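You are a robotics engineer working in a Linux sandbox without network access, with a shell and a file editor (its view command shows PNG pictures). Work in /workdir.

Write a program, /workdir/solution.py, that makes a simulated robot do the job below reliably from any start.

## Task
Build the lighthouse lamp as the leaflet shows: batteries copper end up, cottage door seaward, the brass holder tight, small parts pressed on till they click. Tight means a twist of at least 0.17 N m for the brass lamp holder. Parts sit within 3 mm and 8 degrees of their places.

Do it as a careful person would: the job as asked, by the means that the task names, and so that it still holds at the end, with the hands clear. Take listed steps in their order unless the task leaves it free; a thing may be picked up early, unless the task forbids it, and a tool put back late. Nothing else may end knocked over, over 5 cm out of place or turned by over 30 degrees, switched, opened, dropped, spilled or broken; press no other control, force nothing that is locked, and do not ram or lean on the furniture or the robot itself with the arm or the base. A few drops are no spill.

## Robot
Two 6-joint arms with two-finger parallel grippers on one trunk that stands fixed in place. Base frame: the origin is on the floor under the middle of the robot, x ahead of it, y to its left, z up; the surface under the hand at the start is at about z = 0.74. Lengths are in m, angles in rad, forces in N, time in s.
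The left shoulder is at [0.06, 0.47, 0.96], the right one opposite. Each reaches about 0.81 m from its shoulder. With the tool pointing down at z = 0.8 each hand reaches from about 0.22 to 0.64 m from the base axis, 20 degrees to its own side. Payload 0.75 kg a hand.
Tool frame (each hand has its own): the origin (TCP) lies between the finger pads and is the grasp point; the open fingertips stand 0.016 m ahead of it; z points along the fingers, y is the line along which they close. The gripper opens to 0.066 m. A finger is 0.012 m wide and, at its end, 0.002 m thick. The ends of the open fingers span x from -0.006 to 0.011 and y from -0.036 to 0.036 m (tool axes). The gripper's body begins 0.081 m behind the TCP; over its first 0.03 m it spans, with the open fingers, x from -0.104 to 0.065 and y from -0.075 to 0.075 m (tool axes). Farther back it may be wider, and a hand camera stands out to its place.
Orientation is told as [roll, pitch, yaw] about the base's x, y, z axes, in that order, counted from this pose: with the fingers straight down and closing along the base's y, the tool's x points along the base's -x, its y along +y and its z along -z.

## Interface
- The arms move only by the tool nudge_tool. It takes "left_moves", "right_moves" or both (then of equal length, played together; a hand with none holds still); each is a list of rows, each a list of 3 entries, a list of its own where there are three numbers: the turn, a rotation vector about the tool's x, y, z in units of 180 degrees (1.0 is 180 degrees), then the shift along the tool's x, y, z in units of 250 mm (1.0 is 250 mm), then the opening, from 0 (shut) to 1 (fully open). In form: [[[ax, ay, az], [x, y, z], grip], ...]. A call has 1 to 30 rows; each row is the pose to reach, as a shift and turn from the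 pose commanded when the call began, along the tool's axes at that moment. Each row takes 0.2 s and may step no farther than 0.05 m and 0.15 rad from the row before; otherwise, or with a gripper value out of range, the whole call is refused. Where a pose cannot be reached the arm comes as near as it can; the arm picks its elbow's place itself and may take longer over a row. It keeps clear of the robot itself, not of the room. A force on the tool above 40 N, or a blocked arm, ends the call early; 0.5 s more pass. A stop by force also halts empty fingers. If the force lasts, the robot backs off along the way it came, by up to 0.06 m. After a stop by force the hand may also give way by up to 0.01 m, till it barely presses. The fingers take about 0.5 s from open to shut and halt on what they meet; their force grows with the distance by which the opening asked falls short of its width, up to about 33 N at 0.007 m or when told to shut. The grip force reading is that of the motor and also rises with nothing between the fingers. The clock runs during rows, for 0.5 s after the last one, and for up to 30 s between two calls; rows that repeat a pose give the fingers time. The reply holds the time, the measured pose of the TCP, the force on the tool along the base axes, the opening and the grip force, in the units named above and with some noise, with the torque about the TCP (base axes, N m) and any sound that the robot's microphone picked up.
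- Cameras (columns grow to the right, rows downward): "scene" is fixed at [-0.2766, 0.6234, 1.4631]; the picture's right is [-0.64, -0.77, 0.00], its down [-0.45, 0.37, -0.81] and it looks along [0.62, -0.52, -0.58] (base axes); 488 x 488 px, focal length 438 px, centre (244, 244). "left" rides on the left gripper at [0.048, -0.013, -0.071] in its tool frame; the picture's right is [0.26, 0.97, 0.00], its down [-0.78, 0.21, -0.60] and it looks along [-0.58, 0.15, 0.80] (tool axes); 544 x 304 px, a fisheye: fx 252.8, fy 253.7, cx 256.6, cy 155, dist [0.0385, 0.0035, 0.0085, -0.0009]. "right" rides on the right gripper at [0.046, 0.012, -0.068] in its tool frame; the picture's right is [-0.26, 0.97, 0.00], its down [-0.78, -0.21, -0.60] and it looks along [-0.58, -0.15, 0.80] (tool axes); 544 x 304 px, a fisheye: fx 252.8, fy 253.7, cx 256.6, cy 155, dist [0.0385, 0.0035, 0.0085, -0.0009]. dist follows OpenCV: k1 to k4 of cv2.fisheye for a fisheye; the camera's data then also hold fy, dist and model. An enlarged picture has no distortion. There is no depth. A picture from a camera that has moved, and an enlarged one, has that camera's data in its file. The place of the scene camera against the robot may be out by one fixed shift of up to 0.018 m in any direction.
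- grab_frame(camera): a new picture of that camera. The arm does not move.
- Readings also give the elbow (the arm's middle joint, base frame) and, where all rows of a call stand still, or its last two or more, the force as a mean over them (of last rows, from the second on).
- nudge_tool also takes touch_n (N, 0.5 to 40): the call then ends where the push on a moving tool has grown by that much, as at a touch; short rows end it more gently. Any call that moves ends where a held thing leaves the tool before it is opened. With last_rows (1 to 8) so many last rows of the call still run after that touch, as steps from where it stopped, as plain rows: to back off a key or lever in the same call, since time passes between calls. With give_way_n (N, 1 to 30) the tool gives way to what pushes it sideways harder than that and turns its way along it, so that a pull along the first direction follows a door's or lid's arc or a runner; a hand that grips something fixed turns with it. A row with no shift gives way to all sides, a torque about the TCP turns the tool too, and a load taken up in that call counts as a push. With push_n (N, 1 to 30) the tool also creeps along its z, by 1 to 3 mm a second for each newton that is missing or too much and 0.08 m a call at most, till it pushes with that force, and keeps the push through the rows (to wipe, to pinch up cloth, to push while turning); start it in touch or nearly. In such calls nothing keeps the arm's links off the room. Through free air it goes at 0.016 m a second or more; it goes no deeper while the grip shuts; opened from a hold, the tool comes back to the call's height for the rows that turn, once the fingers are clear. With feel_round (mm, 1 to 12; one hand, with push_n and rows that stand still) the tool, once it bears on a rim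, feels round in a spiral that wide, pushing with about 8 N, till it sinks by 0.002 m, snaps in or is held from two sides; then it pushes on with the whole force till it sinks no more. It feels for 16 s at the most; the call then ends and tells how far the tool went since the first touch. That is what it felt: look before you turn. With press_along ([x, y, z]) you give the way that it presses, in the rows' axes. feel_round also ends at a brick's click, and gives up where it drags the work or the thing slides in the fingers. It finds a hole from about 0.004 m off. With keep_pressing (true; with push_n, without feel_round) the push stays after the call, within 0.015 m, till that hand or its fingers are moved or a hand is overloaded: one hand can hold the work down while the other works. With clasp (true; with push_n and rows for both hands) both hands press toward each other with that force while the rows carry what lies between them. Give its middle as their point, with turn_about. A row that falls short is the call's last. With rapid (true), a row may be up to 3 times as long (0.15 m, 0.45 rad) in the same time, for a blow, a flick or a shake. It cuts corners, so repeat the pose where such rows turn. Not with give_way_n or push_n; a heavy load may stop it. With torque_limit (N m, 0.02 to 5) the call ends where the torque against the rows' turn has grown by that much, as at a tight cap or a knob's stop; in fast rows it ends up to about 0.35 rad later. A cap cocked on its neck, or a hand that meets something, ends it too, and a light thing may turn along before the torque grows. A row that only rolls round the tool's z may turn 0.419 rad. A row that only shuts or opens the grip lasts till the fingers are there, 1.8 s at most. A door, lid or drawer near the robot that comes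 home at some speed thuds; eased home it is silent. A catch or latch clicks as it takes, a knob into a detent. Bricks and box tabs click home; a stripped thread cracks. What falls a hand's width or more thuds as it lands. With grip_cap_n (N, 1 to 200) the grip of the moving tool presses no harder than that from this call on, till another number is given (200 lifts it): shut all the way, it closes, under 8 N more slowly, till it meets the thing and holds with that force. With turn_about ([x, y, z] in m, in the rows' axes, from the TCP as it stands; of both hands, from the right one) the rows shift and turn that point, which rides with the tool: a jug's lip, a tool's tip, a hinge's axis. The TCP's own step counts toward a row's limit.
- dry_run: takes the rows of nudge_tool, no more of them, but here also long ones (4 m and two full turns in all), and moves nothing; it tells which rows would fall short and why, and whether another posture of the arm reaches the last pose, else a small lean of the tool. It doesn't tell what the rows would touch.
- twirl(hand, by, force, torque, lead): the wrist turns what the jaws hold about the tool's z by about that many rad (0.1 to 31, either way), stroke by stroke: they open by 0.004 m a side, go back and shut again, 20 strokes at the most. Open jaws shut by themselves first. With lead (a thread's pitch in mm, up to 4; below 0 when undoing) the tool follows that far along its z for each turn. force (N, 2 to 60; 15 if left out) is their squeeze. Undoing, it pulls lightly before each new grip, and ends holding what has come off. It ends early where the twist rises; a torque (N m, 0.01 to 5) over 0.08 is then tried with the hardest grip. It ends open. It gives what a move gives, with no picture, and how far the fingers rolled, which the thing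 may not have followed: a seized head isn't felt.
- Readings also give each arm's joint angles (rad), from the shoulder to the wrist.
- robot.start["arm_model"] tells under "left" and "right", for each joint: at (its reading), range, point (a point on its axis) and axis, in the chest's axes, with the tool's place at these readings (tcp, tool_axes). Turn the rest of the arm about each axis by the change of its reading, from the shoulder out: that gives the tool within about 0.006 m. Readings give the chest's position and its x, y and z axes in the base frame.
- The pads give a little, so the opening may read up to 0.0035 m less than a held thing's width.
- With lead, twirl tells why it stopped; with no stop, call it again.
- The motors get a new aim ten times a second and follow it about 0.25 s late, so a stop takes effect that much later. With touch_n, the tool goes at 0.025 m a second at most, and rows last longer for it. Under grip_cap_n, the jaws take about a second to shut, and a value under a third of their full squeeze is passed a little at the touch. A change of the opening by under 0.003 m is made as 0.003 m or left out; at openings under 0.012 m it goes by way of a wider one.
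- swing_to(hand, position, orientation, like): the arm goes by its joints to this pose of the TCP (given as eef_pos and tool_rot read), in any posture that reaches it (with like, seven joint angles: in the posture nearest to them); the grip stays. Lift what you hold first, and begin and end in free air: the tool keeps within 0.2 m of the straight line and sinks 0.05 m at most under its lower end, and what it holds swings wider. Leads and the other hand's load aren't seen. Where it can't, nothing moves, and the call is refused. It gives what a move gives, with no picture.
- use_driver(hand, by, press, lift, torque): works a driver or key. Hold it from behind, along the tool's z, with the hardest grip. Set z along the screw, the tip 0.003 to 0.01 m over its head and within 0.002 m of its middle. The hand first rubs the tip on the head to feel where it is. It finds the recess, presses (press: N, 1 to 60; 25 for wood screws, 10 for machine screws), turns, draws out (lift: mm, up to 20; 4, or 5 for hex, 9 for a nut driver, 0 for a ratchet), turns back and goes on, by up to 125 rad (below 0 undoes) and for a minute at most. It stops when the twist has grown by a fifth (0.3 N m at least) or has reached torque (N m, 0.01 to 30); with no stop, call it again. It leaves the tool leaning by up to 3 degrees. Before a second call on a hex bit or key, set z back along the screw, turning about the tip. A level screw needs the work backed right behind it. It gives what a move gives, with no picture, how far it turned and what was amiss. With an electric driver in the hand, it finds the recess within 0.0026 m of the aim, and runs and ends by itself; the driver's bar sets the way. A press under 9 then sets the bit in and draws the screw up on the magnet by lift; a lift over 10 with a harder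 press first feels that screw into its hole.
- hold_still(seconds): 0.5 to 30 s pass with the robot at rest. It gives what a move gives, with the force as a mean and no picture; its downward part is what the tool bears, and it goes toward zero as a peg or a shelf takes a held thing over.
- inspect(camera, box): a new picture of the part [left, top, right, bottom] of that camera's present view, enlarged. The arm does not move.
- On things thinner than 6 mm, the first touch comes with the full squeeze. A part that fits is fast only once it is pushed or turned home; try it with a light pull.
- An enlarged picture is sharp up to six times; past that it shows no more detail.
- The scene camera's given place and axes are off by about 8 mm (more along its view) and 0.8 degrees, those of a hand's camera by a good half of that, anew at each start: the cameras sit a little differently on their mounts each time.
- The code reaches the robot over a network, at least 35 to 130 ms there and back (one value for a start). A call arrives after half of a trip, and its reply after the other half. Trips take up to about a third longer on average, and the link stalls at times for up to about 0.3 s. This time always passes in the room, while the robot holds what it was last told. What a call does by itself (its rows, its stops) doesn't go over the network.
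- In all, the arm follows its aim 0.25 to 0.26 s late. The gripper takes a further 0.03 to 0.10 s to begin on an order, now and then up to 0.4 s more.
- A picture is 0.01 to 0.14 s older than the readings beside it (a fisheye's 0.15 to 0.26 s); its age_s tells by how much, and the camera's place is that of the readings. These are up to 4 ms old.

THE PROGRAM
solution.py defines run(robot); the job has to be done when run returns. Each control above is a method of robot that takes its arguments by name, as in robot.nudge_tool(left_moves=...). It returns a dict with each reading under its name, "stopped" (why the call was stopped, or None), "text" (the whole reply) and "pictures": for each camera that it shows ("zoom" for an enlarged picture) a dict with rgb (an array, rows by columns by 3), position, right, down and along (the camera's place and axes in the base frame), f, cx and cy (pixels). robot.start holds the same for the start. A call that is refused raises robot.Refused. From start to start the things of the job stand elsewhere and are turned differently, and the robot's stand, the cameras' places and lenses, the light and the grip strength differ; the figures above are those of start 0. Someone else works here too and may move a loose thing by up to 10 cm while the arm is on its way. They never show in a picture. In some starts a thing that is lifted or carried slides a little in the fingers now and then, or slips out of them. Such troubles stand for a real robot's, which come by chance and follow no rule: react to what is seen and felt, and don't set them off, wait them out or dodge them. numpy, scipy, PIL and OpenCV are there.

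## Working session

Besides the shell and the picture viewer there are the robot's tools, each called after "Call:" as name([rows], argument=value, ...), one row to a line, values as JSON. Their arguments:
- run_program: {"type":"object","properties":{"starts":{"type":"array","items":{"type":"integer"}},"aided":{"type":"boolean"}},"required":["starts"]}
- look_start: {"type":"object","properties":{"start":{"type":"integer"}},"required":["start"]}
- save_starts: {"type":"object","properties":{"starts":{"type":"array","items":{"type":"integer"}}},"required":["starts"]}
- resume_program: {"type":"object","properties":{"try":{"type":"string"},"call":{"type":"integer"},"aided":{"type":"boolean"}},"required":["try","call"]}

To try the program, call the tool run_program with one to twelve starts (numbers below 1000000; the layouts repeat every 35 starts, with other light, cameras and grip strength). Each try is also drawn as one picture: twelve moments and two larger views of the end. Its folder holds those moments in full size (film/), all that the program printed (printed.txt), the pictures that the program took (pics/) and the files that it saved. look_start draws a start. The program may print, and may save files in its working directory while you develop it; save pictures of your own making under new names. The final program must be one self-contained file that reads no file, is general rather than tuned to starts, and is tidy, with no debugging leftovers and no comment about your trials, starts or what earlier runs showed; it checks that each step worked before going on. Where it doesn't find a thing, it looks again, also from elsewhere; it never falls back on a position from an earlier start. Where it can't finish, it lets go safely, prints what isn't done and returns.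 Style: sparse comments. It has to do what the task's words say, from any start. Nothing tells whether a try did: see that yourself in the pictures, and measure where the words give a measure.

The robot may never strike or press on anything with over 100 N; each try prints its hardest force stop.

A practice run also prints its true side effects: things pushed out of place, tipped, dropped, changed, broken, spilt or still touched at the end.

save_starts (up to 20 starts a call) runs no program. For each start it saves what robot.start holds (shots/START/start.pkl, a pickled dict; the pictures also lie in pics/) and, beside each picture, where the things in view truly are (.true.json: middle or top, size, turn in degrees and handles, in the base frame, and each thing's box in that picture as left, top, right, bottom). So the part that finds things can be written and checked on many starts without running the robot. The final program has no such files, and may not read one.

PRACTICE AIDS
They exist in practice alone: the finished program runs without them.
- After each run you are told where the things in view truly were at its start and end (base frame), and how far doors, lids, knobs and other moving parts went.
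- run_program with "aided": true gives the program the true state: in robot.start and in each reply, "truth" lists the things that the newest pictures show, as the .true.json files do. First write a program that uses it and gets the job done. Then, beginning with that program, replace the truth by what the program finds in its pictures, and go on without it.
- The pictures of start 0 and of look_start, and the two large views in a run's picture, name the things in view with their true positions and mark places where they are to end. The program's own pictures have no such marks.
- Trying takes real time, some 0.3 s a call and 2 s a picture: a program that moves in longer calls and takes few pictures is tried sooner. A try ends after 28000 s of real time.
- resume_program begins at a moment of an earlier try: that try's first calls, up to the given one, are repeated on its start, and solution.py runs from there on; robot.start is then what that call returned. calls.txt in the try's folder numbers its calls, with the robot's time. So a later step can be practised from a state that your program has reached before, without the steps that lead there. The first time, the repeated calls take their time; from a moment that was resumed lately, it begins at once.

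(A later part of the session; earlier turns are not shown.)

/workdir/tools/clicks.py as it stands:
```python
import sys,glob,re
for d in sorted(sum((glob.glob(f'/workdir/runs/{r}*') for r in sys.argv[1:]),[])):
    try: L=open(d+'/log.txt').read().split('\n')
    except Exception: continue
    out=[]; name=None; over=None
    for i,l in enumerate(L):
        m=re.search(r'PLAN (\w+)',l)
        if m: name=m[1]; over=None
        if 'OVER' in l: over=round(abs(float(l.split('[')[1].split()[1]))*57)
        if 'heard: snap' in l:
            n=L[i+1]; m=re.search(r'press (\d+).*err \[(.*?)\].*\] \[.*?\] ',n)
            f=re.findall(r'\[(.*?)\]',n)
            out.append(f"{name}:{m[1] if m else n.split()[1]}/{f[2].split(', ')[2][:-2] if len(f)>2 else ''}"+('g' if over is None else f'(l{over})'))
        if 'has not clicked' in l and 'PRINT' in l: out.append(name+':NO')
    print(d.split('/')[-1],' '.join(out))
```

```bash
cd /workdir; cat src/f_see.py src/g_room.py src/h_plan.py
```

```text
# ---------------------------------------------------------------- finding things

def on_table(P):
    return (P[..., 0] > 0.15) & (P[..., 0] < 0.86) & (np.abs(P[..., 1]) < 0.78)


def grounded(mesh, T):
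    """The pose, set on the table if it is about that high."""
    low = apply(T, mesh.V)[:, 2].min() - TABLE
    return shifted(T, -UP * low * (low < 0.005))


def judge(view, thing):
    """The share of the thing that is in view, and how well the colours there agree."""
    u, paint, _ = view.render(thing.mesh, thing.T)
    if not len(u):
        return 0.0, 0.0
    seen = cv2.remap(view.free, u[None].astype(np.float32), None, cv2.INTER_NEAREST)[0] > 0
    return seen.mean(), view.support(u, paint)[0] / max((seen & (paint != "any")).sum(), 1)


def guesses(view, kind, centre, area):
    """The resting poses of a kind that best cover a patch of its paint, with the evidence for each."""
    found, spot = [], view.on_level(centre, TABLE + kind.mesh.middle[2])
    for tilt in kind.tilts:
        for yaw in kind.yaws(tilt):
            T = kind.resting(spot, tilt, yaw)
            u, paint, each = view.render(kind.mesh, T, 60 if kind.name == "rack" else 16)
            u, paint = u[paint != "any"], paint[paint != "any"]
            if not 0.3 < len(u) * each / area < 12:
                break
            reach = 0.3 * np.ptp(u, axis=0).max() + 2
            shifts = centre - u.mean(0) + np.mgrid[-1:1:13j, -1:1:13j].reshape(2, -1).T * reach
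            if kind.name == "rack":
                shifts = centre - u
            score = view.support(u + shifts[:, None], paint) * each
            middle = apply(T, kind.mesh.middle)
            found.append((score.max(), kind.resting(view.on_level(view.pixel(middle) + shifts[score.argmax()], middle[2]), tilt, yaw)))
    return sorted(found, key=lambda item: -item[0])


def slid(view, mesh, T, reach, plane=np.eye(3)[:2]):
    """The pose, slid in a plane to where the mesh's paints fit best, and the evidence for it there."""
    u, paint, each = view.render(mesh, T)
    if not len(u):
        return T, 0.0
    middle, shifts = apply(T, mesh.middle), np.mgrid[-1:1:21j, -1:1:21j].reshape(2, -1).T @ plane * reach
    score = view.support(u + (view.pixel(middle + shifts) - view.pixel(middle))[:, None], paint)
    return shifted(T, shifts[score >= score.max() - 0.02 * len(u)].mean(0)), score.max() * each


def spot_things(view, kinds, within=None):
    """Everything in a picture that looks like one of these kinds."""
    found = []
    for paint in {kind.paint for kind in kinds}:
        evidence = np.maximum(view.evidence[paint], view.evidence[{"navy": "blue", "brass": "yellow"}.get(paint, paint)])
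        patches = cv2.morphologyEx((evidence > 0.6).astype(np.uint8), cv2.MORPH_CLOSE, np.ones((3, 3)))
        _, _, stats, centres = cv2.connectedComponentsWithStats(patches)
        for area, centre in zip(stats[1:, 4], centres[1:]):
            spot = view.on_level(centre, TABLE + 0.015)
            true_area = area * (apply(inv(view.T), spot)[2] / view.f / MM) ** 2
            if not on_table(spot) or not 40 < true_area < 9000 or area < 25 or (within and norm(spot - within[0]) > within[1]):
                continue
            tries = [(score, kind, T) for kind in kinds if kind.paint == paint for score, T in guesses(view, kind, centre, area)[:2]]
            most = max([item[0] for item in tries] + [0.4 * area])
            for score, kind, T in tries:
                if score > 0.7 * most:
                    reach = np.clip(0.003 * view.f / norm(spot - view.T[:3, 3]), 5, 14)
                    fit = Fit(view, kind.mesh, T, [0.005, 0.005, 0.0012, 0.01, 0.01, 0.2], (reach, 0.6 * reach, 3), count=150)
                    thing = Thing(kind, fit.T)
                    thing.eye = view.T[:3, 3]
                    share, agreement = judge(view, thing)
                    thing.quality = fit.score * max(agreement, 0) ** 0.5 * min(1, score / most) * np.interp(share, (0.45, 0.6, 0.9), (0, 0.8, 1))
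                    thing.T = grounded(kind.mesh, fit.T)
                    if thing.quality > 0.4:
                        found.append(thing)
    return found


def choose(sightings, counts, refuted):
    """The things that the sightings, a list for each picture, best agree on; less trust goes to refuted ones."""
    def same(a, b):
        return a.kind is b.kind and norm(a.middle - b.middle) < 0.016

    def votes(thing):
        total = sum(max([other.quality ** 6 for other in things if same(thing, other)] + [0]) for things in sightings)
        return (total + 0.5 * thing.quality ** 6) * 0.1 ** sum(same(thing, other) for other in refuted)

    def apart(thing, other):
        off_sight = norm(np.cross(other.middle - thing.eye, unit(thing.middle - thing.eye)))
        return off_sight > 0.012 and norm((other.middle - thing.middle)[:2]) > 0.8 * (other.kind.size[1] + thing.kind.size[1]) + 0.004

    chosen = []
    for thing in sorted((thing for things in sightings for thing in things), key=votes, reverse=True):
        if sum(other.kind is thing.kind for other in chosen) < counts[thing.kind] and all(apart(thing, other) for other in chosen):
            chosen.append(thing)
    return chosen


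# ---------------------------------------------------------------- keeping clear

GRID = 0.002
FLOOR_PLAN = np.dstack([*np.meshgrid(np.arange(500) * GRID, np.arange(900) * GRID - 0.9), np.full((900, 500), TABLE)])


def cell(P):
    return np.clip(((P[..., :2] - FLOOR_PLAN[0, 0, :2]) / GRID).round().astype(np.int32), 0, (499, 899))


def disc(radius):
    return cv2.getStructuringElement(cv2.MORPH_ELLIPSE, (2 * radius + 1,) * 2)


def shell(*spans, step=12):
    """Points on the faces of a box given in mm."""
    P = np.stack(np.meshgrid(*(np.linspace(a, b, math.ceil((b - a) / step) + 1) for a, b in spans)), -1).reshape(-1, 3)
    return P[((P == P.min(0)) | (P == P.max(0))).any(1)] * MM


def body_points(side):
    return np.vstack([shell((-36, 28), (-84, 84), (-100, -68)), shell((-120, -36), (-20, 20), (-136, -93)),
                      shell((35, 67), sorted((0, -25 * side)), (-90, -68)), shell((-36, 36), (-36, 36), (-235, -110), step=18)])


def finger_points(width):
    z = np.array([16.1, 11, 5, -3, -13, -25, -36, -47, -58])
    x0, x1, y0, y1 = (np.interp(z, (-47, -25, 16.1), v) for v in ((-27, -15.8, -1), (27, 16.8, 8.9), (6, 4, 0), (29, 20.4, 1.6)))
    return np.vstack([np.c_[x0 + a * (x1 - x0), side * (width / MM / 2 + y), z]
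                      for side in (1, -1) for a in (0, 0.33, 0.67, 1) for y in (y0, (y0 + y1) / 2, y1)]) * MM


class Heights:
    """The room as a height for each spot of the table, also grown sideways in steps."""

    def __init__(self, ground, things=()):
        self.map = ground.astype(np.float32)
        for mesh, T in things:
            faces, layer = apply(T, mesh.V)[mesh.F[mesh.N @ T[2, :3] > -0.2]], np.zeros_like(self.map)
            tops = faces[..., 2].max(1)
            for corners, top in zip(cell(faces[np.argsort(tops)]), np.sort(tops)):
                cv2.fillConvexPoly(layer, corners, top)
            np.maximum(self.map, layer, out=self.map)
        self.grown = np.dstack([self.map, *(cv2.dilate(self.map, disc(r)) for r in (1, 3, 6, 10))])

    def clearance(self, T, points):
        """About how far the points, in each of the poses, stay from everything; 0.02 at most."""
        P = points.astype(np.float32) @ np.swapaxes(T[..., :3, :3], -1, -2).astype(np.float32) + T[..., None, :3, 3].astype(np.float32)
        i = cell(P)
        above = np.maximum(P[..., 2:] - self.grown[i[..., 1], i[..., 0]], np.float32([-9, 0.0015, 0.003, 0.007, 0.013]))
        return np.minimum(above.min((-1, -2)), 0.02)

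    def round_hand(self, arm, q, points):
        return np.minimum(self.clearance(arm.forward(q), points), arm.off_body(q, points) + 0.002)

    def round_arm(self, arm, q):
        elbow, wrist, _ = arm.links(q)
        forearm = pose(wrist[..., None, :] + (elbow - wrist)[..., None, :] * np.linspace(0.1, 0.7, 5)[:, None])
        return np.minimum(self.round_hand(arm, q, body_points(arm.side)),
                          self.clearance(forearm, shell((-35, 35), (-35, 35), (-40, -39), step=24)).min(-1))

    def in_sight(self, eye, point, short=0.04):
        """Whether nothing stands between the eyes and the point, but for its nearest surroundings."""
        way = eye - point
        length = np.linalg.norm(way, axis=-1)[..., None, None]
        P = point[..., None, :] + way[..., None, :] / length * (short + (length - short) * np.linspace(0, 1, 40)[:, None])
        i = cell(P)
        return (P[..., 2] > self.grown[i[..., 1], i[..., 0], 2]).all(-1)

    def route(self, arm, goal, load):
        """Joint angles that lead to the goal with the arm and the load's points in the clear, or None."""
        def margin(q):
            return np.minimum(self.round_arm(arm, q), self.round_hand(arm, q, load))

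        def stops(q):
            T = arm.forward(q)
            inward = unit((arm.shoulder - T[:3, 3]) * (1, 1, 0))
            raised = [arm.inverse(shifted(T, UP * up + inward * back)) for up in (0.03, 0.07, 0.12, 0.18, 0.25) for back in (0, 0.08)]
            raised += [q - (0, turn, fold, 0, 0, 0) for turn in (0.15, 0.3, 0.5, 0.7) for fold in (0, -0.5 * turn, -turn)]
            least = min(margin(q) - 0.001, 0.012)
            return [q] + [p for p in raised if arm.room(p) > min(arm.room(q), 0) - 0.01 and np.abs(p - q).max() < 1.2
                          and margin(p) > 0.012 and margin(np.linspace(q, p, 14)).min() > least]

        def length(ends):
            return sum(norm((b - a) * (1, 1, 1, 0.4, 0.5, 0.2)) for a, b in zip(ends, ends[1:]))

        def free(a, b):
            count = 3 * len(arm.swing(a, b)) + 1
            near = np.linspace(0, count / 12, count)
            least = np.minimum(0.012, np.minimum(margin(a) + 0.012 * (near > 1), margin(b) + 0.012 * (near[::-1] > 1)) - 0.001)
            return (margin(np.linspace(a, b, count)) > least).all()

        start = arm.joints
        if free(start, goal):
            return arm.swing(start, goal)
        ways = [[start, a, b, goal] for a in stops(start) for b in stops(goal)]
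        ways = sorted(ways, key=length)[:150] + sorted(([start, a, arm.tucked(a), arm.tucked(b), b, goal] for _, a, b, _ in ways), key=length)[:80]
        for ends in ways:
            if all(free(a, b) for a, b in zip(ends[1:-2], ends[2:-1])):
                return np.vstack([arm.swing(a, b) for a, b in zip(ends, ends[1:]) if norm(a - b) > 0])
        return None


# ---------------------------------------------------------------- planning grips

BACK_OFF = pose([0, 0, -0.045])
PITCHES = np.radians(np.arange(-180, 180, 7.5))
DEPTHS = (0.006, 0.0095, 0.0125)


def holds_of(kind):
    """The poses that a part may have in the fingers."""
    return np.array([pose([0.004, 0, depth], rot_y(pitch)) @ pose(-kind.grip) @ spin(flip)
                     for pitch in PITCHES for depth in DEPTHS for flip in (0, math.pi)[:1 + (kind.name == "cottage")]])


def spins_of(kind, T):
    """The poses of a part that are as good as T."""
    if kind.turns:
        return T @ spin(np.array([0, math.pi][:1 + (kind.name != "cottage")]))
    if abs(T[2, 2]) > 0.98:
        return T @ spin(np.radians(np.arange(0, 360, 10)))
    return T @ spin(math.atan2(T[2, 1], T[2, 0]) + np.array([0, math.pi]))


def stance_costs(arm, heights, tools, opening, rise=0.025, back_off=True):
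    """What it costs to grip or let go at each tool pose, and to come and go; infinite where it cannot be done."""
    T, costs = tools.reshape(-1, 4, 4), np.full(tools.shape[:-2], np.inf)
    k = np.flatnonzero(T[:, 2, 2] < -0.3)
    q = arm.inverse(np.stack([T[k], T[k] @ BACK_OFF if back_off else T[k], shifted(T[k], UP * rise)]))
    room = arm.room(q).min(0)
    keep = (room > 0.02) & (np.abs(q - q[0]).max((0, 2)) < 0.9)
    k, q, room = k[keep], q[:, keep], room[keep]
    fingers = heights.round_hand(arm, q[0], finger_points(opening))
    keep = fingers > 0.001
    k, q, room, fingers = k[keep], q[:, keep], room[keep], fingers[keep]
    body = heights.round_arm(arm, q[:1 + back_off]).min(0, initial=1)
    lean = np.arccos(np.clip(-T[k, 2, 2], -1, 1))
    cost = (lean / 0.7) ** 2 + 0.1 / (room + 0.05) + ((0.02 - body) / 0.01) ** 2 + 0.0015 / fingers + 0.1 / q[0, :, 4] ** 2
    costs.flat[k] = np.where(body > 0.004, cost, np.inf)
    return costs


def gape(kind):
    return min(kind.width + 0.018, OPEN)


def slack(kind):
    return min(kind.width + 0.009, OPEN)


class Stop:
    """A pose at which a part is picked up or put down, with the best tool pose and its cost for each arm and hold."""

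    def __init__(self, arms, heights, kind, T, holds, opening, rise=0.025, back_off=True):
        self.T, tools = T, spins_of(kind, T) @ inv(holds)[:, None]
        costs = np.array([stance_costs(arm, heights, tools, opening, rise, back_off) for arm in arms])
        self.costs, self.tools = costs.min(2), tools[np.arange(len(holds)), costs.argmin(2)]
        self.settled = self


def pick_up(arms, heights, thing):
    return Stop(arms, heights, thing.kind, thing.T, holds_of(thing.kind), gape(thing.kind), rise_over(heights, thing.kind, thing.T))


def rise_over(heights, kind, T):
    """How far above this pose the part is clear of all that lies under it."""
    i = cell(apply(T, np.vstack([kind.mesh.V * (k, k, 1) for k in (0, 0.5, 1)])))
    return max(heights.grown[i[:, 1], i[:, 0], 3].max() - apply(T, kind.mesh.V)[:, 2].min(), 0.01) + 0.014


def view_poses(arm, heights, point, distance, facing=None, short=0.06):
    """Joint angles from which the hand's camera sees the point, with their costs."""
    R = rot_z(np.radians(np.arange(0, 360, 15)))[:, None] @ rot_y(-np.radians(np.arange(-30, 50, 10))) @ DOWN_TOOL
    R = R.reshape(-1, 3, 3)
    sight = R @ unit([-0.42, 0.11 * arm.side, 0.9])
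    T = pose(point - sight * distance - R @ arm.mount[:3, 3], R)
    q = arm.inverse(T)
    keep = (arm.room(q) > 0.03) & heights.in_sight(point - sight * distance, np.broadcast_to(point, sight.shape), short)
    q, sight = q[keep], sight[keep]
    keep = np.minimum(heights.round_arm(arm, q), heights.round_hand(arm, q, finger_points(OPEN))) > 0.015
    q, sight = q[keep], sight[keep]
    odd = (np.arccos(-sight[:, 2]) - 0.5) ** 2
    if facing is not None:
        odd = 4 * np.min([1 + sight @ unit(side * facing + UP * 0.8) for side in (1, -1)], 0)
    return q, 4 * odd + 0.3 * np.linalg.norm((q - arm.joints) * (1, 1, 1, 0.5, 0.5, 0.5), axis=1)


def alike(kind, T, near):
    """The pose that looks like T and is turned most like near."""
    if kind.name == "chimney" and T[:3, 2] @ near[:3, 2] < 0:
        T = T @ MARKS[kind.name][3]
    M = T[:3, :3].T @ near[:3, :3]
    turn = math.atan2(M[1, 0] - M[0, 1], M[0, 0] + M[1, 1])
    return T @ spin(round(turn / math.pi) * math.pi if kind.turns else turn)


def halts(arms, heights, kind, tilts, holds, spots):
    """Ways to put a part down in between. The buoy may be let go at a slant, from which it rocks upright."""
    stops = []
    for spot in spots:
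        for tilt in tilts:
            stops += [Stop(arms, heights, kind, kind.resting(spot, tilt, yaw), holds, gape(kind)) for yaw in kind.yaws(tilt)[::2]]
            if tilt == 0 and kind.name == "buoy" and max(tilts) > 1.7:
                upright = stops[-1]
                for yaw in kind.yaws(1)[::2]:
                    stops.append(Stop(arms, heights, kind, kind.resting(spot, 0.45, yaw), holds, gape(kind)))
                    stops[-1].settled = upright
    return stops


def plan(arms, heights, thing, goal, spots):
    """The first leg of the cheapest way to the goal, if there is one: the arm, its tool pose, and where to put the part down first."""
    kind, holds = thing.kind, holds_of(thing.kind)
    shallow = 40 * (holds @ [*kind.grip, 1])[:, 2]
    stops = [pick_up(arms, heights, thing), Stop(arms, heights, kind, goal, holds, slack(kind), rise_over(heights, kind, goal), False)]
    if not all(np.isfinite(stop.costs.min()) for stop in stops):
        return None
    if not (stops[0].costs + stops[1].costs).min() < 9:
        tilts = [tilt for tilt in kind.tilts if tilt == 0 or abs(tilt - thing.tilt) < 0.15 or tilt < 2.4 < thing.tilt]
        stops += halts(arms, heights, kind, tilts, holds, spots())
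    hidden = np.maximum(holds[:, 0, 2] + 0.2, 0) ** 2 * 12
    into = np.array([(stop.costs + shallow + hidden * (1 if stop is stops[1] else 0.3)).ravel() for stop in stops])
    out_of = np.array([(stop.settled.costs + shallow).ravel() for stop in stops])
    legs = np.array([(costs + into).min(1) for costs in out_of]) + 4
    to_go = legs[:, 1]
    for _ in range(3):
        to_go = np.minimum(to_go, (legs + to_go)[:, 2:].min(1, initial=np.inf))
    to_go[:2] = np.inf, 0
    second = (legs[0] + to_go).argmin()
    if not np.isfinite(legs[0, second] + to_go[second]):
        return None
    k, hold = divmod((out_of[0] + into[second]).argmin(), len(holds))
    return arms[k], stops[0].tools[k, hold], None if second == 1 else stops[second]


def rough_grip(arms, heights, thing):
    """The cheapest grip of any sort on a part, if there is one: the arm, its tool pose and the opening. The heights include the part."""
    R = rot_z(np.radians(np.arange(0, 360, 10)))[:, None] @ rot_y(PITCHES[np.abs(PITCHES) < 1.1]) @ DOWN_TOOL
    offsets = [(0, depth) for depth in DEPTHS] + [(0.002, DEPTHS[-1])]
    tools = np.array([pose(lug + UP * up, R) @ pose([-0.004, 0, -depth])
                      for lug in apply(thing.T, thing.kind.lugs) for up, depth in offsets]).reshape(-1, 4, 4)
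    askew = np.sin(2 * np.arcsin(np.clip(tools[:, :3, 1] @ thing.T[:3, 0 if thing.kind.turns else 2], -1, 1))) ** 2
    extra, options = 3 * askew + 100 * tools[:, 2, 3], []
    for opening in (0.026, 0.034, 0.042, 0.05, 0.058, OPEN):
        wide = heights.clearance(tools, finger_points(opening - 0.01 * (opening < OPEN))) > 0.001
        for arm in arms if wide.any() else ():
            costs = stance_costs(arm, heights, tools[wide], opening) + extra[wide] + 40 * opening
            options.append((costs.min(), arm, tools[wide][costs.argmin()], opening))
        tools, extra = tools[~wide], extra[~wide]
    best = min(options, key=lambda option: option[0], default=[np.inf])
    return best[1:] if np.isfinite(best[0]) else None
```

```bash
cd /workdir; cat src/i_survey.py; cat tools/main.py tools/live.py tools/hooks.py
```

```text
# ---------------------------------------------------------------- getting to know the table

# The right hand's x, y, lean and turn for the pictures of its half of the table; the left hand's are mirrored.
SWEEP = ((0.26, -0.55, 0, 1.4), (0.24, -0.46, 0, 0), (0.32, -0.46, 0, 0), (0.40, -0.46, 0, 0), (0.44, -0.46, 0.15, 0), (0.46, -0.46, 0.35, 0),
         (0.47, -0.46, 0.52, 0), (0.47, -0.15, 0.52, 0), (0.46, -0.15, 0.35, 0), (0.44, -0.15, 0.15, 0), (0.40, -0.15, 0, 0),
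         (0.32, -0.15, 0, 0), (0.24, -0.15, 0, 0), (0.26, -0.2, 0, 1.4), (0.26, -0.1, 0, -1.4), (0.26, -0.35, 0, -1.4))


def fit_mount(arm, views):
    """Finds the camera's place on the hand from the fingers, which are what stays dark in all pictures."""
    clean = np.sort(np.stack([view.rgb for view in views]), 0)[-3]
    grey = cv2.GaussianBlur(clean.mean(2), (0, 0), 1.5)
    outline = np.dstack([(grey > 0.5 * np.percentile(grey, 80)) * 150 + 20] * 3).astype(np.uint8)
    lens, T = dict(f=views[0].f, cx=views[0].c[0] + 0.5, cy=views[0].c[1] + 0.5), np.eye(4)
    for rgb, reaches in ((outline, (60, 40, 20, 10, 5)), (clean, (5, 3, 3))):
        T = Fit(View(dict(lens, rgb=rgb), arm.told_mount), finger_mesh(views[0].width), np.eye(4), [0.005] * 3 + [0.012] * 3, reaches, T).T
    arm.mount = inv(T) @ arm.told_mount
    arm.wood = np.median(np.concatenate([view.rgb[:150].reshape(-1, 3)[::7] for view in views]), 0)


def spot_base(view):
    """The base's rough pose by its land and sea, with the evidence for it."""
    P = FLOOR_PLAN[::2, ::2] + UP * 0.022
    u = view.pixel(P)
    seen = view.sample(np.dstack([view.evidence["land"], view.evidence["sea"]]), u)
    seen = np.maximum(seen, 0) * view.inside(u)[..., None]
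    grid, best = np.dstack(np.meshgrid(*[np.arange(-35, 36) * 2 * GRID] * 2)), (0, None)
    if seen.sum((0, 1)).min() > 60:
        for yaw in np.radians(np.arange(0, 360, 7.5)):
            x, y = np.moveaxis(grid @ rot_z(yaw)[:2, :2] / MM, -1, 0)
            slab = (np.abs(x) < 67) & (np.abs(y) < 104)
            land = slab & (x > -22) & (np.hypot(x - ROD[0], y - ROD[1]) > 35) & ((np.abs(x - CELLS[0]) > 20) | (np.abs(y - CELLS[1]) > 34))
            match = cv2.matchTemplate(seen, np.dstack([land, slab & (x < -28)]).astype(np.float32) * 2 - 0.5, cv2.TM_CCORR)
            i, j = np.unravel_index(match.argmax(), match.shape)
            if match[i, j] > best[0]:
                best = (match[i, j], pose([*P[i + 35, j + 35, :2], TABLE], rot_z(yaw)))
    return best


def sight_base(view, weight):
    """A list with the picture, the base's pose in its camera's frame and this weight, or an empty one."""
    view.weigh_colours()
    evidence, T = spot_base(view)
    fit = evidence > 400 and Fit(view, BASE, T, [0.02] * 3 + [0.06] * 3, (24, 16, 10, 6, 3, 3))
    view.shed()
    return [(view, inv(view.T) @ fit.T, weight)] if fit and fit.score > 0.7 and fit.count > 120 else []


def calibrate(arms, sightings):
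    """Finds the joints' offsets, the cameras' places and the base's pose from the base as seen in many postures."""
    def misfit(x):
        base, out = pose([x[0], x[1], TABLE], rot_z(x[2])), []
        for arm, (offsets, step) in zip(arms, x[3:].reshape(2, 2, 6)):
            out += [offsets / 0.05, step / ([0.0005] * 3 + [0.003] * 3)]
            out += [gap(arm.forward(view.read + offsets) @ moved(arm.mount, step) @ seen, base) / ([0.0003] * 3 + [0.0015] * 3) * weight
                    for view, seen, weight in sightings if view.arm is arm]
        return np.concatenate(out)

    rough = sightings[-1][0].T @ sightings[-1][1]
    x = least_squares(misfit, np.r_[rough[:2, 3], yaw_of(rough), np.zeros(24)], loss="soft_l1", f_scale=2).x
    for arm, (offsets, step) in zip(arms, x[3:].reshape(2, 2, 6)):
        arm.offsets, arm.mount = offsets, moved(arm.mount, step)
    return pose([x[0], x[1], TABLE], rot_z(x[2]))


def from_above(views, images):
    """The mean of one image for each picture, laid on the table, and how many pictures show each spot."""
    total, count = np.zeros((2, *FLOOR_PLAN.shape[:2]))
    for view, image in zip(views, images):
        u = view.pixel(FLOOR_PLAN)
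        seen = view.inside(u) & (view.sample(view.free, u) > 0)
        total, count = total + seen * view.sample(image.astype(np.float32), u), count + seen
    return total / np.maximum(count, 1), count


def find_leaflet(views):
    """The leaflet's pose from the foot of the largest white patch."""
    white = from_above(views, [view.white for view in views])[0] > 0.6
    white &= on_table(FLOOR_PLAN) & (FLOOR_PLAN[..., 0] > 0.45) & (np.abs(FLOOR_PLAN[..., 1]) < 0.55)
    _, labels, stats, _ = cv2.connectedComponentsWithStats(cv2.morphologyEx(white.astype(np.uint8), cv2.MORPH_CLOSE, disc(3)))
    if stats[1:, 4].max(initial=0) < 4000:
        return None
    patch = labels == 1 + stats[1:, 4].argmax()
    rows = np.flatnonzero(patch.any(1))
    x, y = FLOOR_PLAN[rows, patch[rows].argmax(1), :2].T
    slope, foot = theilslopes(x, y, method="joint")[:2]
    near = x < foot + slope * y + 0.03
    middle = (y[near].min() + y[near].max()) / 2
    return pose([foot + slope * middle, middle, TABLE], rot_z(-math.atan(slope)))


class Room:
    """What is known of the table, and the arms' ways about it."""

    def __init__(self, robot):
        self.sounds = []
        self.arms = [Arm(robot, hand, self.sounds) for hand in ("left", "right")]
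        self.base, self.fixed, self.loose, self.built, self.sweeps = None, [], [], {}, 0
        self.ground = np.where(FLOOR_PLAN[..., 0] < 0.68, TABLE + 0.165, TABLE + 0.3)
        self.bare, self.cached, self.lost, self.refuted = None, None, None, []

    def solids(self, skip=None):
        return [*self.fixed, *([] if self.base is None else [(BASE, self.base)]),
                *((thing.mesh, thing.T) for thing in [*self.loose, *self.built.values()] if thing is not skip)]

    def heights(self, skip=None):
        solids = self.solids(skip)
        key = b"".join(T.tobytes() for _, T in solids), id(self.ground)
        if not self.cached or self.cached[0] != key:
            self.cached = key, Heights(self.ground, solids)
        return self.cached[1]

    def wanted(self):
        """How many of each kind are still to be found on the table."""
        return {kind: kind.count - sum(seat.kind is kind for seat in self.built) for kind in KINDS.values()}

    def travel(self, arm, goal):
        for other in self.arms:
            if other is not arm:
                self.park(other)
        self.move(arm, goal)

    def move(self, arm, goal):
        load = finger_points(max(arm.width, arm.opening))
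        if arm.held:
            load = np.vstack([load, apply(arm.hold, arm.held.mesh.V)])
        arm.sync()
        path = self.heights().route(arm, goal, load)
        if path is None:
            raise Trouble(f"the {arm.hand} arm has no free way")
        arm.follow(path)

    def park(self, arm):
        rest = pose([0.25, 0.6 * arm.side, 1.05], DOWN_TOOL)
        if norm(arm.tool[:3, 3] - rest[:3, 3]) > 0.05:
            self.move(arm, arm.inverse(rest))

    def view_of(self, point, distance, radius, facing=None):
        """Takes the handiest free camera to where it sees the point."""
        options = [(cost + (arm.tool[1, 3] * arm.side > 0.55), k, q) for k, arm in enumerate(self.arms) if not arm.held
                   for scale in (1, 1.4) for q, cost in zip(*view_poses(arm, self.heights(), point, distance * scale, facing))
                   for cost in [cost + 2 * scale]]
        if not options:
            raise Trouble("no camera can get a view")
        _, k, q = min(options, key=lambda option: option[0])
        self.travel(self.arms[k], q)
        return self.arms[k].look(point, radius)

    def sweep(self, arm, shift=0.0):
        """Pictures of the arm's half of the table."""
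        views = []
        for x, y, lean, turn in SWEEP:
            R = rot_y(-lean) @ rot_z(-(turn + 0.26) * arm.side) @ DOWN_TOOL
            q = arm.inverse(pose([x + shift / 3, (shift - y) * arm.side, 1.04], R))
            if arm.room(q) > 0 and self.heights().round_arm(arm, q) > 0.015:
                self.travel(arm, q)
                views.append(arm.look())
        return views

    def survey(self):
        views, sightings = [], []
        for arm in self.arms:
            arm.sync()
        for arm in self.arms:
            views += self.sweep(arm)
            fit_mount(arm, [view for view in views if view.arm is arm])
        for view in views:
            sightings += sight_base(view.arm.aim(view), 0.5)
        if not sightings:
            raise Trouble("the base is not to be seen")
        middle = np.median([(view.T @ seen)[:3, 3] for view, seen, _ in sightings], 0) + UP * 0.03
        for arm in self.arms[::-1]:
            for q in self.varied_postures(arm, middle):
                self.travel(arm, q)
                sightings += sight_base(arm.look(middle, 0.16), 1.0)
        self.base = calibrate(self.arms, sightings)
        leaflet = find_leaflet([view.arm.aim(view) for view in views])
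        self.fixed = [] if leaflet is None else [(LEAFLET, leaflet)]
        self.take_stock(views)

    def varied_postures(self, arm, point, count=7):
        options = np.vstack([view_poses(arm, self.heights(), point, distance, short=distance)[0] for distance in (0.27, 0.33)])
        chosen = [options[np.linalg.norm(options - arm.joints, axis=1).argmin()]]
        while len(chosen) < count:
            apart = np.linalg.norm((options[:, None] - chosen) * (2, 1.5, 1, 1, 1.5, 0.7), axis=2).min(1)
            chosen.append(options[apart.argmax()])
        return sorted(chosen, key=lambda q: q[3] + q[5])

    def take_stock(self, views):
        sightings, self.loose, self.fixed = [], [], [solid for solid in self.fixed if solid[0] is LEAFLET]
        for view in views:
            view.weigh_colours()
            view.ignore(self.solids())
            sightings.append(spot_things(view, KINDS.values()))
            view.shed()
        things = choose(sightings, self.wanted(), self.refuted)
        self.fixed += [(thing.mesh, thing.T) for thing in things if thing.kind.name == "rack"]
        self.loose = [thing for thing in things if thing.kind.name != "rack"]
        for view in views:
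            view.ignore(self.solids(), 7)
        bare, count = from_above(views, [view.bare for view in views])
        self.bare = ((bare > 0.5) | (count == 0)) & (cv2.morphologyEx((bare > 0.5).astype(np.uint8), cv2.MORPH_CLOSE, disc(30)) > 0)
        unknown = (bare < 0.2) & (count > 0) & (FLOOR_PLAN[..., 0] > 0.3) & (Heights(FLOOR_PLAN[..., 2], self.solids()).grown[..., 4] < TABLE + 0.04)
        clutter = cv2.morphologyEx(unknown.astype(np.uint8), cv2.MORPH_OPEN, disc(5))
        self.ground = TABLE + np.maximum(0.03 * clutter, 0.025 * (FLOOR_PLAN[..., 0] < 0.17))


import os
os.environ['OMP_NUM_THREADS']=os.environ['OPENBLAS_NUM_THREADS']='1'
import sys; sys.path.insert(0,'/workdir/tools')
from live import *
import traceback, resource
cv2.setNumThreads(1)
def run(robot):
    REC[0]=rb=Rec(robot); t=time.time()
    try:
        job=restore(robot.start) if robot.start['time']>1 else Builder(rb)
        undone=job.build()
        job.persist(4,job.withdraw)
        log('END',[s.kind.name for s in undone],round(time.time()-t),'s real',round(time.process_time()),'s cpu',resource.getrusage(0).ru_maxrss//1024,'MB')
    except Exception: log(traceback.format_exc()[-1200:])
"""sources as one namespace + logging, for experiments"""
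import glob, pickle, sys, time, os, types, functools
for _f in sorted(glob.glob('/workdir/src/*.py')): exec(compile(open(_f).read(),_f,'exec'))
np.set_printoptions(suppress=True,precision=4,linewidth=200)
class Rec:
    """passes calls on and counts them"""
    def __init__(s,robot): s.r=robot; s.start=robot.start; s.Refused=robot.Refused; s.n=0; s.last=robot.start
    def __getattr__(s,n):
        if n.startswith('__'): raise AttributeError(n)
        def f(**k):
            s.n+=1; r=getattr(s.r,n)(**k)
            if 'time' in r:
                s.last=r
                extra=[l for l in r['text'].split('\n') if not l.startswith(('time','left_','right_','chest','left joints','right joints')) and 'joints allow' not in l and not l.startswith('stops so far')]
                extra=[l for l in extra if 'stops so far' not in l]
                if extra or r['stopped']: log('   REPLY',n,r['stopped'],' | '.join(extra)[:400])
            return r
        return f
REC=[None]; LOG=[None]
def log(*a):
    if LOG[0] is None: LOG[0]=open('log.txt','w',buffering=1)
    print(REC[0].n if REC[0] else 0,*a,file=LOG[0])
def pack(v,**k):
    return dict(png=cv2.imencode('.png',v.rgb)[1],f=v.f,c=v.c,hand=v.arm.hand,width=v.width,read=v.read,T=v.T,**k)
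def mm(v,n=1): return np.round(np.asarray(v)*1e3,n).tolist()
MESHES={id(k.mesh):k.name for k in KINDS.values()}; MESHES[id(BASE)]='BASE'; MESHES[id(LEAFLET)]='LEAFLET'
class Saver(pickle.Pickler):
    def persistent_id(s,o):
        if isinstance(o,Rec): return ('robot',)
        if isinstance(o,Kind): return ('kind',o.name)
        if isinstance(o,Seat): return ('seat',SEATS.index(o))
        if isinstance(o,Mesh) and id(o) in MESHES: return ('mesh',MESHES[id(o)])
        if isinstance(o,(Heights,View)): return ('none',)
class Loader(pickle.Unpickler):
    def find_class(s,m,n): return globals()[n] if m=='live' else super().find_class(m,n)
    def load(s):
        job,n=super().load(); job.__dict__.setdefault('refuted',[])
        for t in [*job.loose,*job.built.values()]:
            for k,v in dict(hauled=False,eye=None,lay=t.T).items(): t.__dict__.setdefault(k,v)
        return job,n
    def persistent_load(s,p):
        return {'robot':lambda:REC[0],'kind':lambda:KINDS[p[1]],'seat':lambda:SEATS[p[1]],'none':lambda:None,'mesh':lambda:KINDS[p[1]].mesh if p[1] in KINDS else globals()[p[1]]}[p[0]]()
def checkpoint(job,label=''):
    r=job.arms[0].call('hold_still',seconds=.5); os.makedirs('ck',exist_ok=True); c,job.cached=job.cached,None
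    with open(f"ck/{r['time']:.1f}_{r['left_eef_pos'][0]:.3f}_{r['right_eef_pos'][0]:.3f}.pkl",'wb') as f: Saver(f).dump((job,REC[0].n))
    job.cached=c; log('CHECKPOINT',len(job.built),label,'t',r['time'])
def restore(start):
    fs=glob.glob('/workdir/runs/*/ck/*.pkl')
    def d(f):
        t,a,b=map(float,os.path.basename(f)[:-4].split('_')); return (round(abs(t-start['time'])/2+abs(a-start['left_eef_pos'][0])*300+abs(b-start['right_eef_pos'][0])*300,1),-os.path.getmtime(f))
    f=min(fs,key=d); job,n=Loader(open(f,'rb')).load(); REC[0].n=n; job.__dict__.setdefault('lost',None); job.__dict__.setdefault('sweeps',0); job.sounds=job.arms[1].sounds=job.arms[0].sounds; log('RESTORED',f,d(f)[0]); return job
def keep(view,tag,things=(),**k):
    os.makedirs('views',exist_ok=True)
    pickle.dump(pack(view,tag=tag,tool=view.tool,things=[(MESHES[id(m)],T) for m,T in things],blockers=[(MESHES[id(m)],T) for m,T in view.blockers if id(m) in MESHES],wood=view.arm.wood,**k),open(f"views/{REC[0].n:04d}_{tag.replace(' ','')}.pkl",'wb'))
def watch(cls,name,after=None,before=None):
    f=getattr(cls,name)
    @functools.wraps(f)
    def g(*a,**k):
        pre=before(*a,**k) if before else None
        try: r=f(*a,**k)
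        except Trouble as e: log('  TROUBLE in',name,':',e); raise
        if after: after(r,pre,*a,**k)
        return r
    setattr(cls,name,g)
if os.path.exists('/workdir/tools/hooks.py'): exec(compile(open('/workdir/tools/hooks.py').read(),'hooks.py','exec'))
def _dev(A,B,R=np.eye(3)):
    g=gap(A,B); return f"{mm(R.T@g[:3])} {np.degrees(R.T@g[3:]).round(1).tolist()}"
def _lean(T): return round(math.degrees(math.atan2(-T[2,0],-T[2,2])))
_plan=plan
def plan(arms,heights,thing,*a,**k):
    t=time.time(); r=_plan(arms,heights,thing,*a,**k)
    log('PLAN',thing.kind.name,mm(thing.middle,0),round(math.degrees(thing.tilt)),*(('NONE',) if r is None else (r[0].hand,'lean',_lean(r[1]),'halt',None if r[2] is None else (mm(r[2].T[:2,3],0),round(math.degrees(angle(r[2].T[:3,2],UP)))))),f'{time.time()-t:.1f}s'); return r
_rough=rough_grip
def rough_grip(arms,heights,thing):
    t=time.time(); r=_rough(arms,heights,thing)
    log('HAUL',thing.kind.name,mm(thing.middle,0),round(math.degrees(thing.tilt)),r and (r[0].hand,'lean',_lean(r[1]),'closing',(r[1][:3,1]@thing.T[:3,:3]).round(2),'at',mm(apply(inv(thing.T)@r[1],[.004,0,.0161]),0),r[2]),f'{time.time()-t:.1f}s'); return r
Arm.force=property(lambda s:np.array(s.reply.get(s.hand + "_mean force", s.reply[s.hand + "_force"])))
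watch(Hands,'unload',before=lambda s,a:log('  UNLOAD',a.held.kind.name,'w',mm(a.width)))
def _refit(r,pre,s,v,th): log('  refit',th.kind.name,round(th.quality,2),_dev(r,pre))
watch(Hands,'confirm',_refit,lambda s,v,th:(keep(v,'refit '+th.kind.name,[(th.mesh,th.T)]),th.T)[1])
def _hold(r,pre,s,a):
    v,f=r; log('  hold',round(f.score,2),f.count,'w',mm(a.width),_dev(a.hold@pose(a.held.kind.grip),pre@pose(a.held.kind.grip)),'at',mm(apply(a.hold,a.held.kind.grip)),'lean',_lean(v.tool)); keep(v,'hold '+a.held.kind.name,[(a.held.mesh,f.T)],prior=v.tool@pre,base=s.base)
watch(Hands,'check_hold',_hold,lambda s,a:a.hold)
def _line(r,pre,a,T,*x,**k):
    if a.held: log('    line z',mm(T[2,3]-TABLE),'err',_dev(a.tool@a.hold,T@a.hold),a.force.round().tolist())
watch(Arm,'line',_line)
watch(Arm,'press',lambda r,pre,a,T,f,*x,**k:log('    press',f,*x,'z',mm(T[2,3]-TABLE),'err',_dev(a.tool,T),a.force.round().tolist(),'w',mm(a.width)))
def _ins(r,pre,s,a,seat):
    v,f=r; th=s.built[seat]; log('  SEATED',seat.kind.name,round(f.score,2),_dev(f.T,alike(th.kind,s.base@seat.T,f.T)),a.sounds); keep(v,'seated '+th.kind.name,[(th.mesh,f.T)],base=s.base)
watch(Builder,'leave',lambda r,pre,s,a,seat,rise:_ins(r,pre,s,a,seat))
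def _track(r,pre,s,v,*a): log('  base',round(r.score,2),r.count,_dev(r.T,pre)); a[0]>.002 and keep(v,'site',[(BASE,s.base)]+[(t.mesh,t.T) for t in s.built.values()],base=s.base)
watch(Builder,'track_base',_track,lambda s,*a:s.base)
watch(Builder,'enter',lambda r,pre,s,a,seat,tool,k:log('  ENTER',k,r,_dev(a.tool@a.hold,tool@a.hold),a.force.round().tolist()))
watch(Builder,'push_home',lambda r,pre,s,a,seat,tool:log('  HOME',r,mm(a.held.T[2,3]-s.goal(seat)[2,3]),a.sounds))
watch(Arm,'sink',lambda r,pre,a,T,rad:log('    sink z',mm(T[2,3]-TABLE),'err',_dev(a.tool@a.hold,T@a.hold),a.force.round().tolist()))
watch(Hands,'seek',lambda r,pre,s,k:pre and log('  SOUGHT',[(t.kind.name,mm(t.middle,0),round(math.degrees(t.tilt)),round(t.quality,2)) for t in s.loose if t.kind in pre],'missing',[k.name for k in s.missing()]),lambda s,k:s.missing())
def print(*a,file=None,_p=print):
    if file: return _p(*a,file=file)
    log('PRINT',*a)
watch(Hands,'tell_ends',lambda r,pre,s,th:log('  ends',r))
def _stock(s,views):
    for k,v in enumerate(views): keep(v,f'survey{k:02d}',base=s.base)
watch(Room,'take_stock',before=_stock)
watch(Builder,'stance_over',lambda r,pre,s,th,*a:log('  OVER',r[0].hand,r[1][2,:3].round(2)))

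watch(Builder,'twist',lambda r,pre,s,a,*x:log('  TWIST',np.round(r,2),'w',mm(a.width),a.reply[a.hand+'_finger_force'],a.sounds))
watch(Builder,'locate',lambda r,pre,s,a,seat:log('  locate',mm(s.built[seat].T[:3,3]-(s.base@seat.T)[:3,3])))
watch(Builder,'stroke_on',lambda r,pre,s,th:log('  STROKE',r[0].hand,_lean(r[1]),round(math.degrees(r[2]))))

def _surveyed(r,pre,job):
    log('base',mm(job.base[:2,3]),yaw_of(job.base),[mm(a.offsets) for a in job.arms])
    log('FOUND',len(job.loose),' '.join(f"{th.kind.name}:{th.quality:.2f}" for th in job.loose),[(MESHES[id(m)],mm(T[:2,3],0),round(yaw_of(T),2)) for m,T in job.fixed])
    cv2.imwrite('map.png',np.dstack([np.clip((job.heights().map-TABLE)*3000,0,255)]*2+[job.bare*90]).astype(np.uint8).transpose(1,0,2)[::-1,::-1])
    checkpoint(job)
watch(Room,'survey',_surveyed)
watch(Builder,'fill',lambda r,pre,job,seat:checkpoint(job,seat.kind.name))
```

```bash
cd /workdir; python3 tools/clicks.py 038 040 2>&1 | cut -c1-220 | head -70; cat tools/sub.py tools/digest.py
```

```text
038_start0 
038_start1 buoy:8/6g boat:8/8g chimney:sink/4g
038_start2 buoy:8/10g boat:8/9g
038_start3 
038_start4 buoy:sink/5g boat:sink/6g chimney:14/17(l5) bulb:12/14g finial:22/21(l5)
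038_start6 buoy:4/5g boat:sink/4g chimney:18/20(l5) bulb:NO bulb:18/20(l0) finial:12/16g
038_start7 
038_start8 buoy:sink/1g
040_start1 buoy:8/12g boat:8/11g chimney:10/11(l0) bulb:NO
040_start2 buoy:8/8g boat:8/11g chimney:1/2g bulb:12/13g
040_start7 buoy:4/7g boat:sink/2g chimney:NO chimney:NO chimney:NO chimney:NO chimney:NO chimney:NO chimney:NO chimney:26/29(l10) bulb:26/29(l5) finial:12/16g
040_start8 buoy:4/4g boat:sink/5g chimney:sink/4g bulb:14/16(l10) finial:34/34(l15)
def sub(f,*pairs):
    f='/workdir/src/'+f if '/' not in f else f; s=open(f).read()
    for a,b in zip(pairs[::2],pairs[1::2]):
        if isinstance(a,tuple):
            i=s.index(a[0]); j=s.index(a[1],i+1) if a[1] else len(s); s=s[:i]+b+s[j:]
        else:
            assert s.count(a)==1,(f,a,s.count(a)); s=s.replace(a,b)
    open(f,'w').write(s)
"""digest.py RUN : the setbacks and the end of each try"""
import sys,glob,re,itertools
for d in sorted(glob.glob(f'/workdir/runs/{sys.argv[1]}*'),key=lambda d:int(d.split('start')[1])):
    try: L=open(d+'/log.txt').read().split('\n')
    except Exception: print(d,'no log'); continue
    out=[]; last=''
    for l in L:
        n,_,t=l.partition(' '); t=t.strip()
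        if t.startswith('FOUND') and not t.startswith('FOUND 19'): out.append(t[:8])
        if t.startswith('PRINT'): out.append(n+' '+t.replace('PRINT ','').replace('Setback: the ','').rstrip('.'))
        if t.startswith('REPLY') and 'snap' not in t: out.append(n+' '+t[6:90])
        if t.startswith('END'): out.append(re.sub(r"\[('[a-z 0-9]+').*\]",r'\1...',t))
        if 'Traceback' in l: out.append(' / '.join(L[-5:])[:400])
    g=[(k,list(v)) for k,v in itertools.groupby(out,lambda s:s.partition(' ')[2])]
    enters=[l.split()[2] for l in L if ' ENTER ' in l]
    print(d.split('/')[-1],'| plans',sum(' PLAN ' in l for l in L),'| re-enters',sum(e!='0' for e in enters),'|','; '.join(v[0]+(f' x{len(v)}' if len(v)>1 else '') for k,v in g)[:int(sys.argv[2]) if len(sys.argv)>2 else 700])
```

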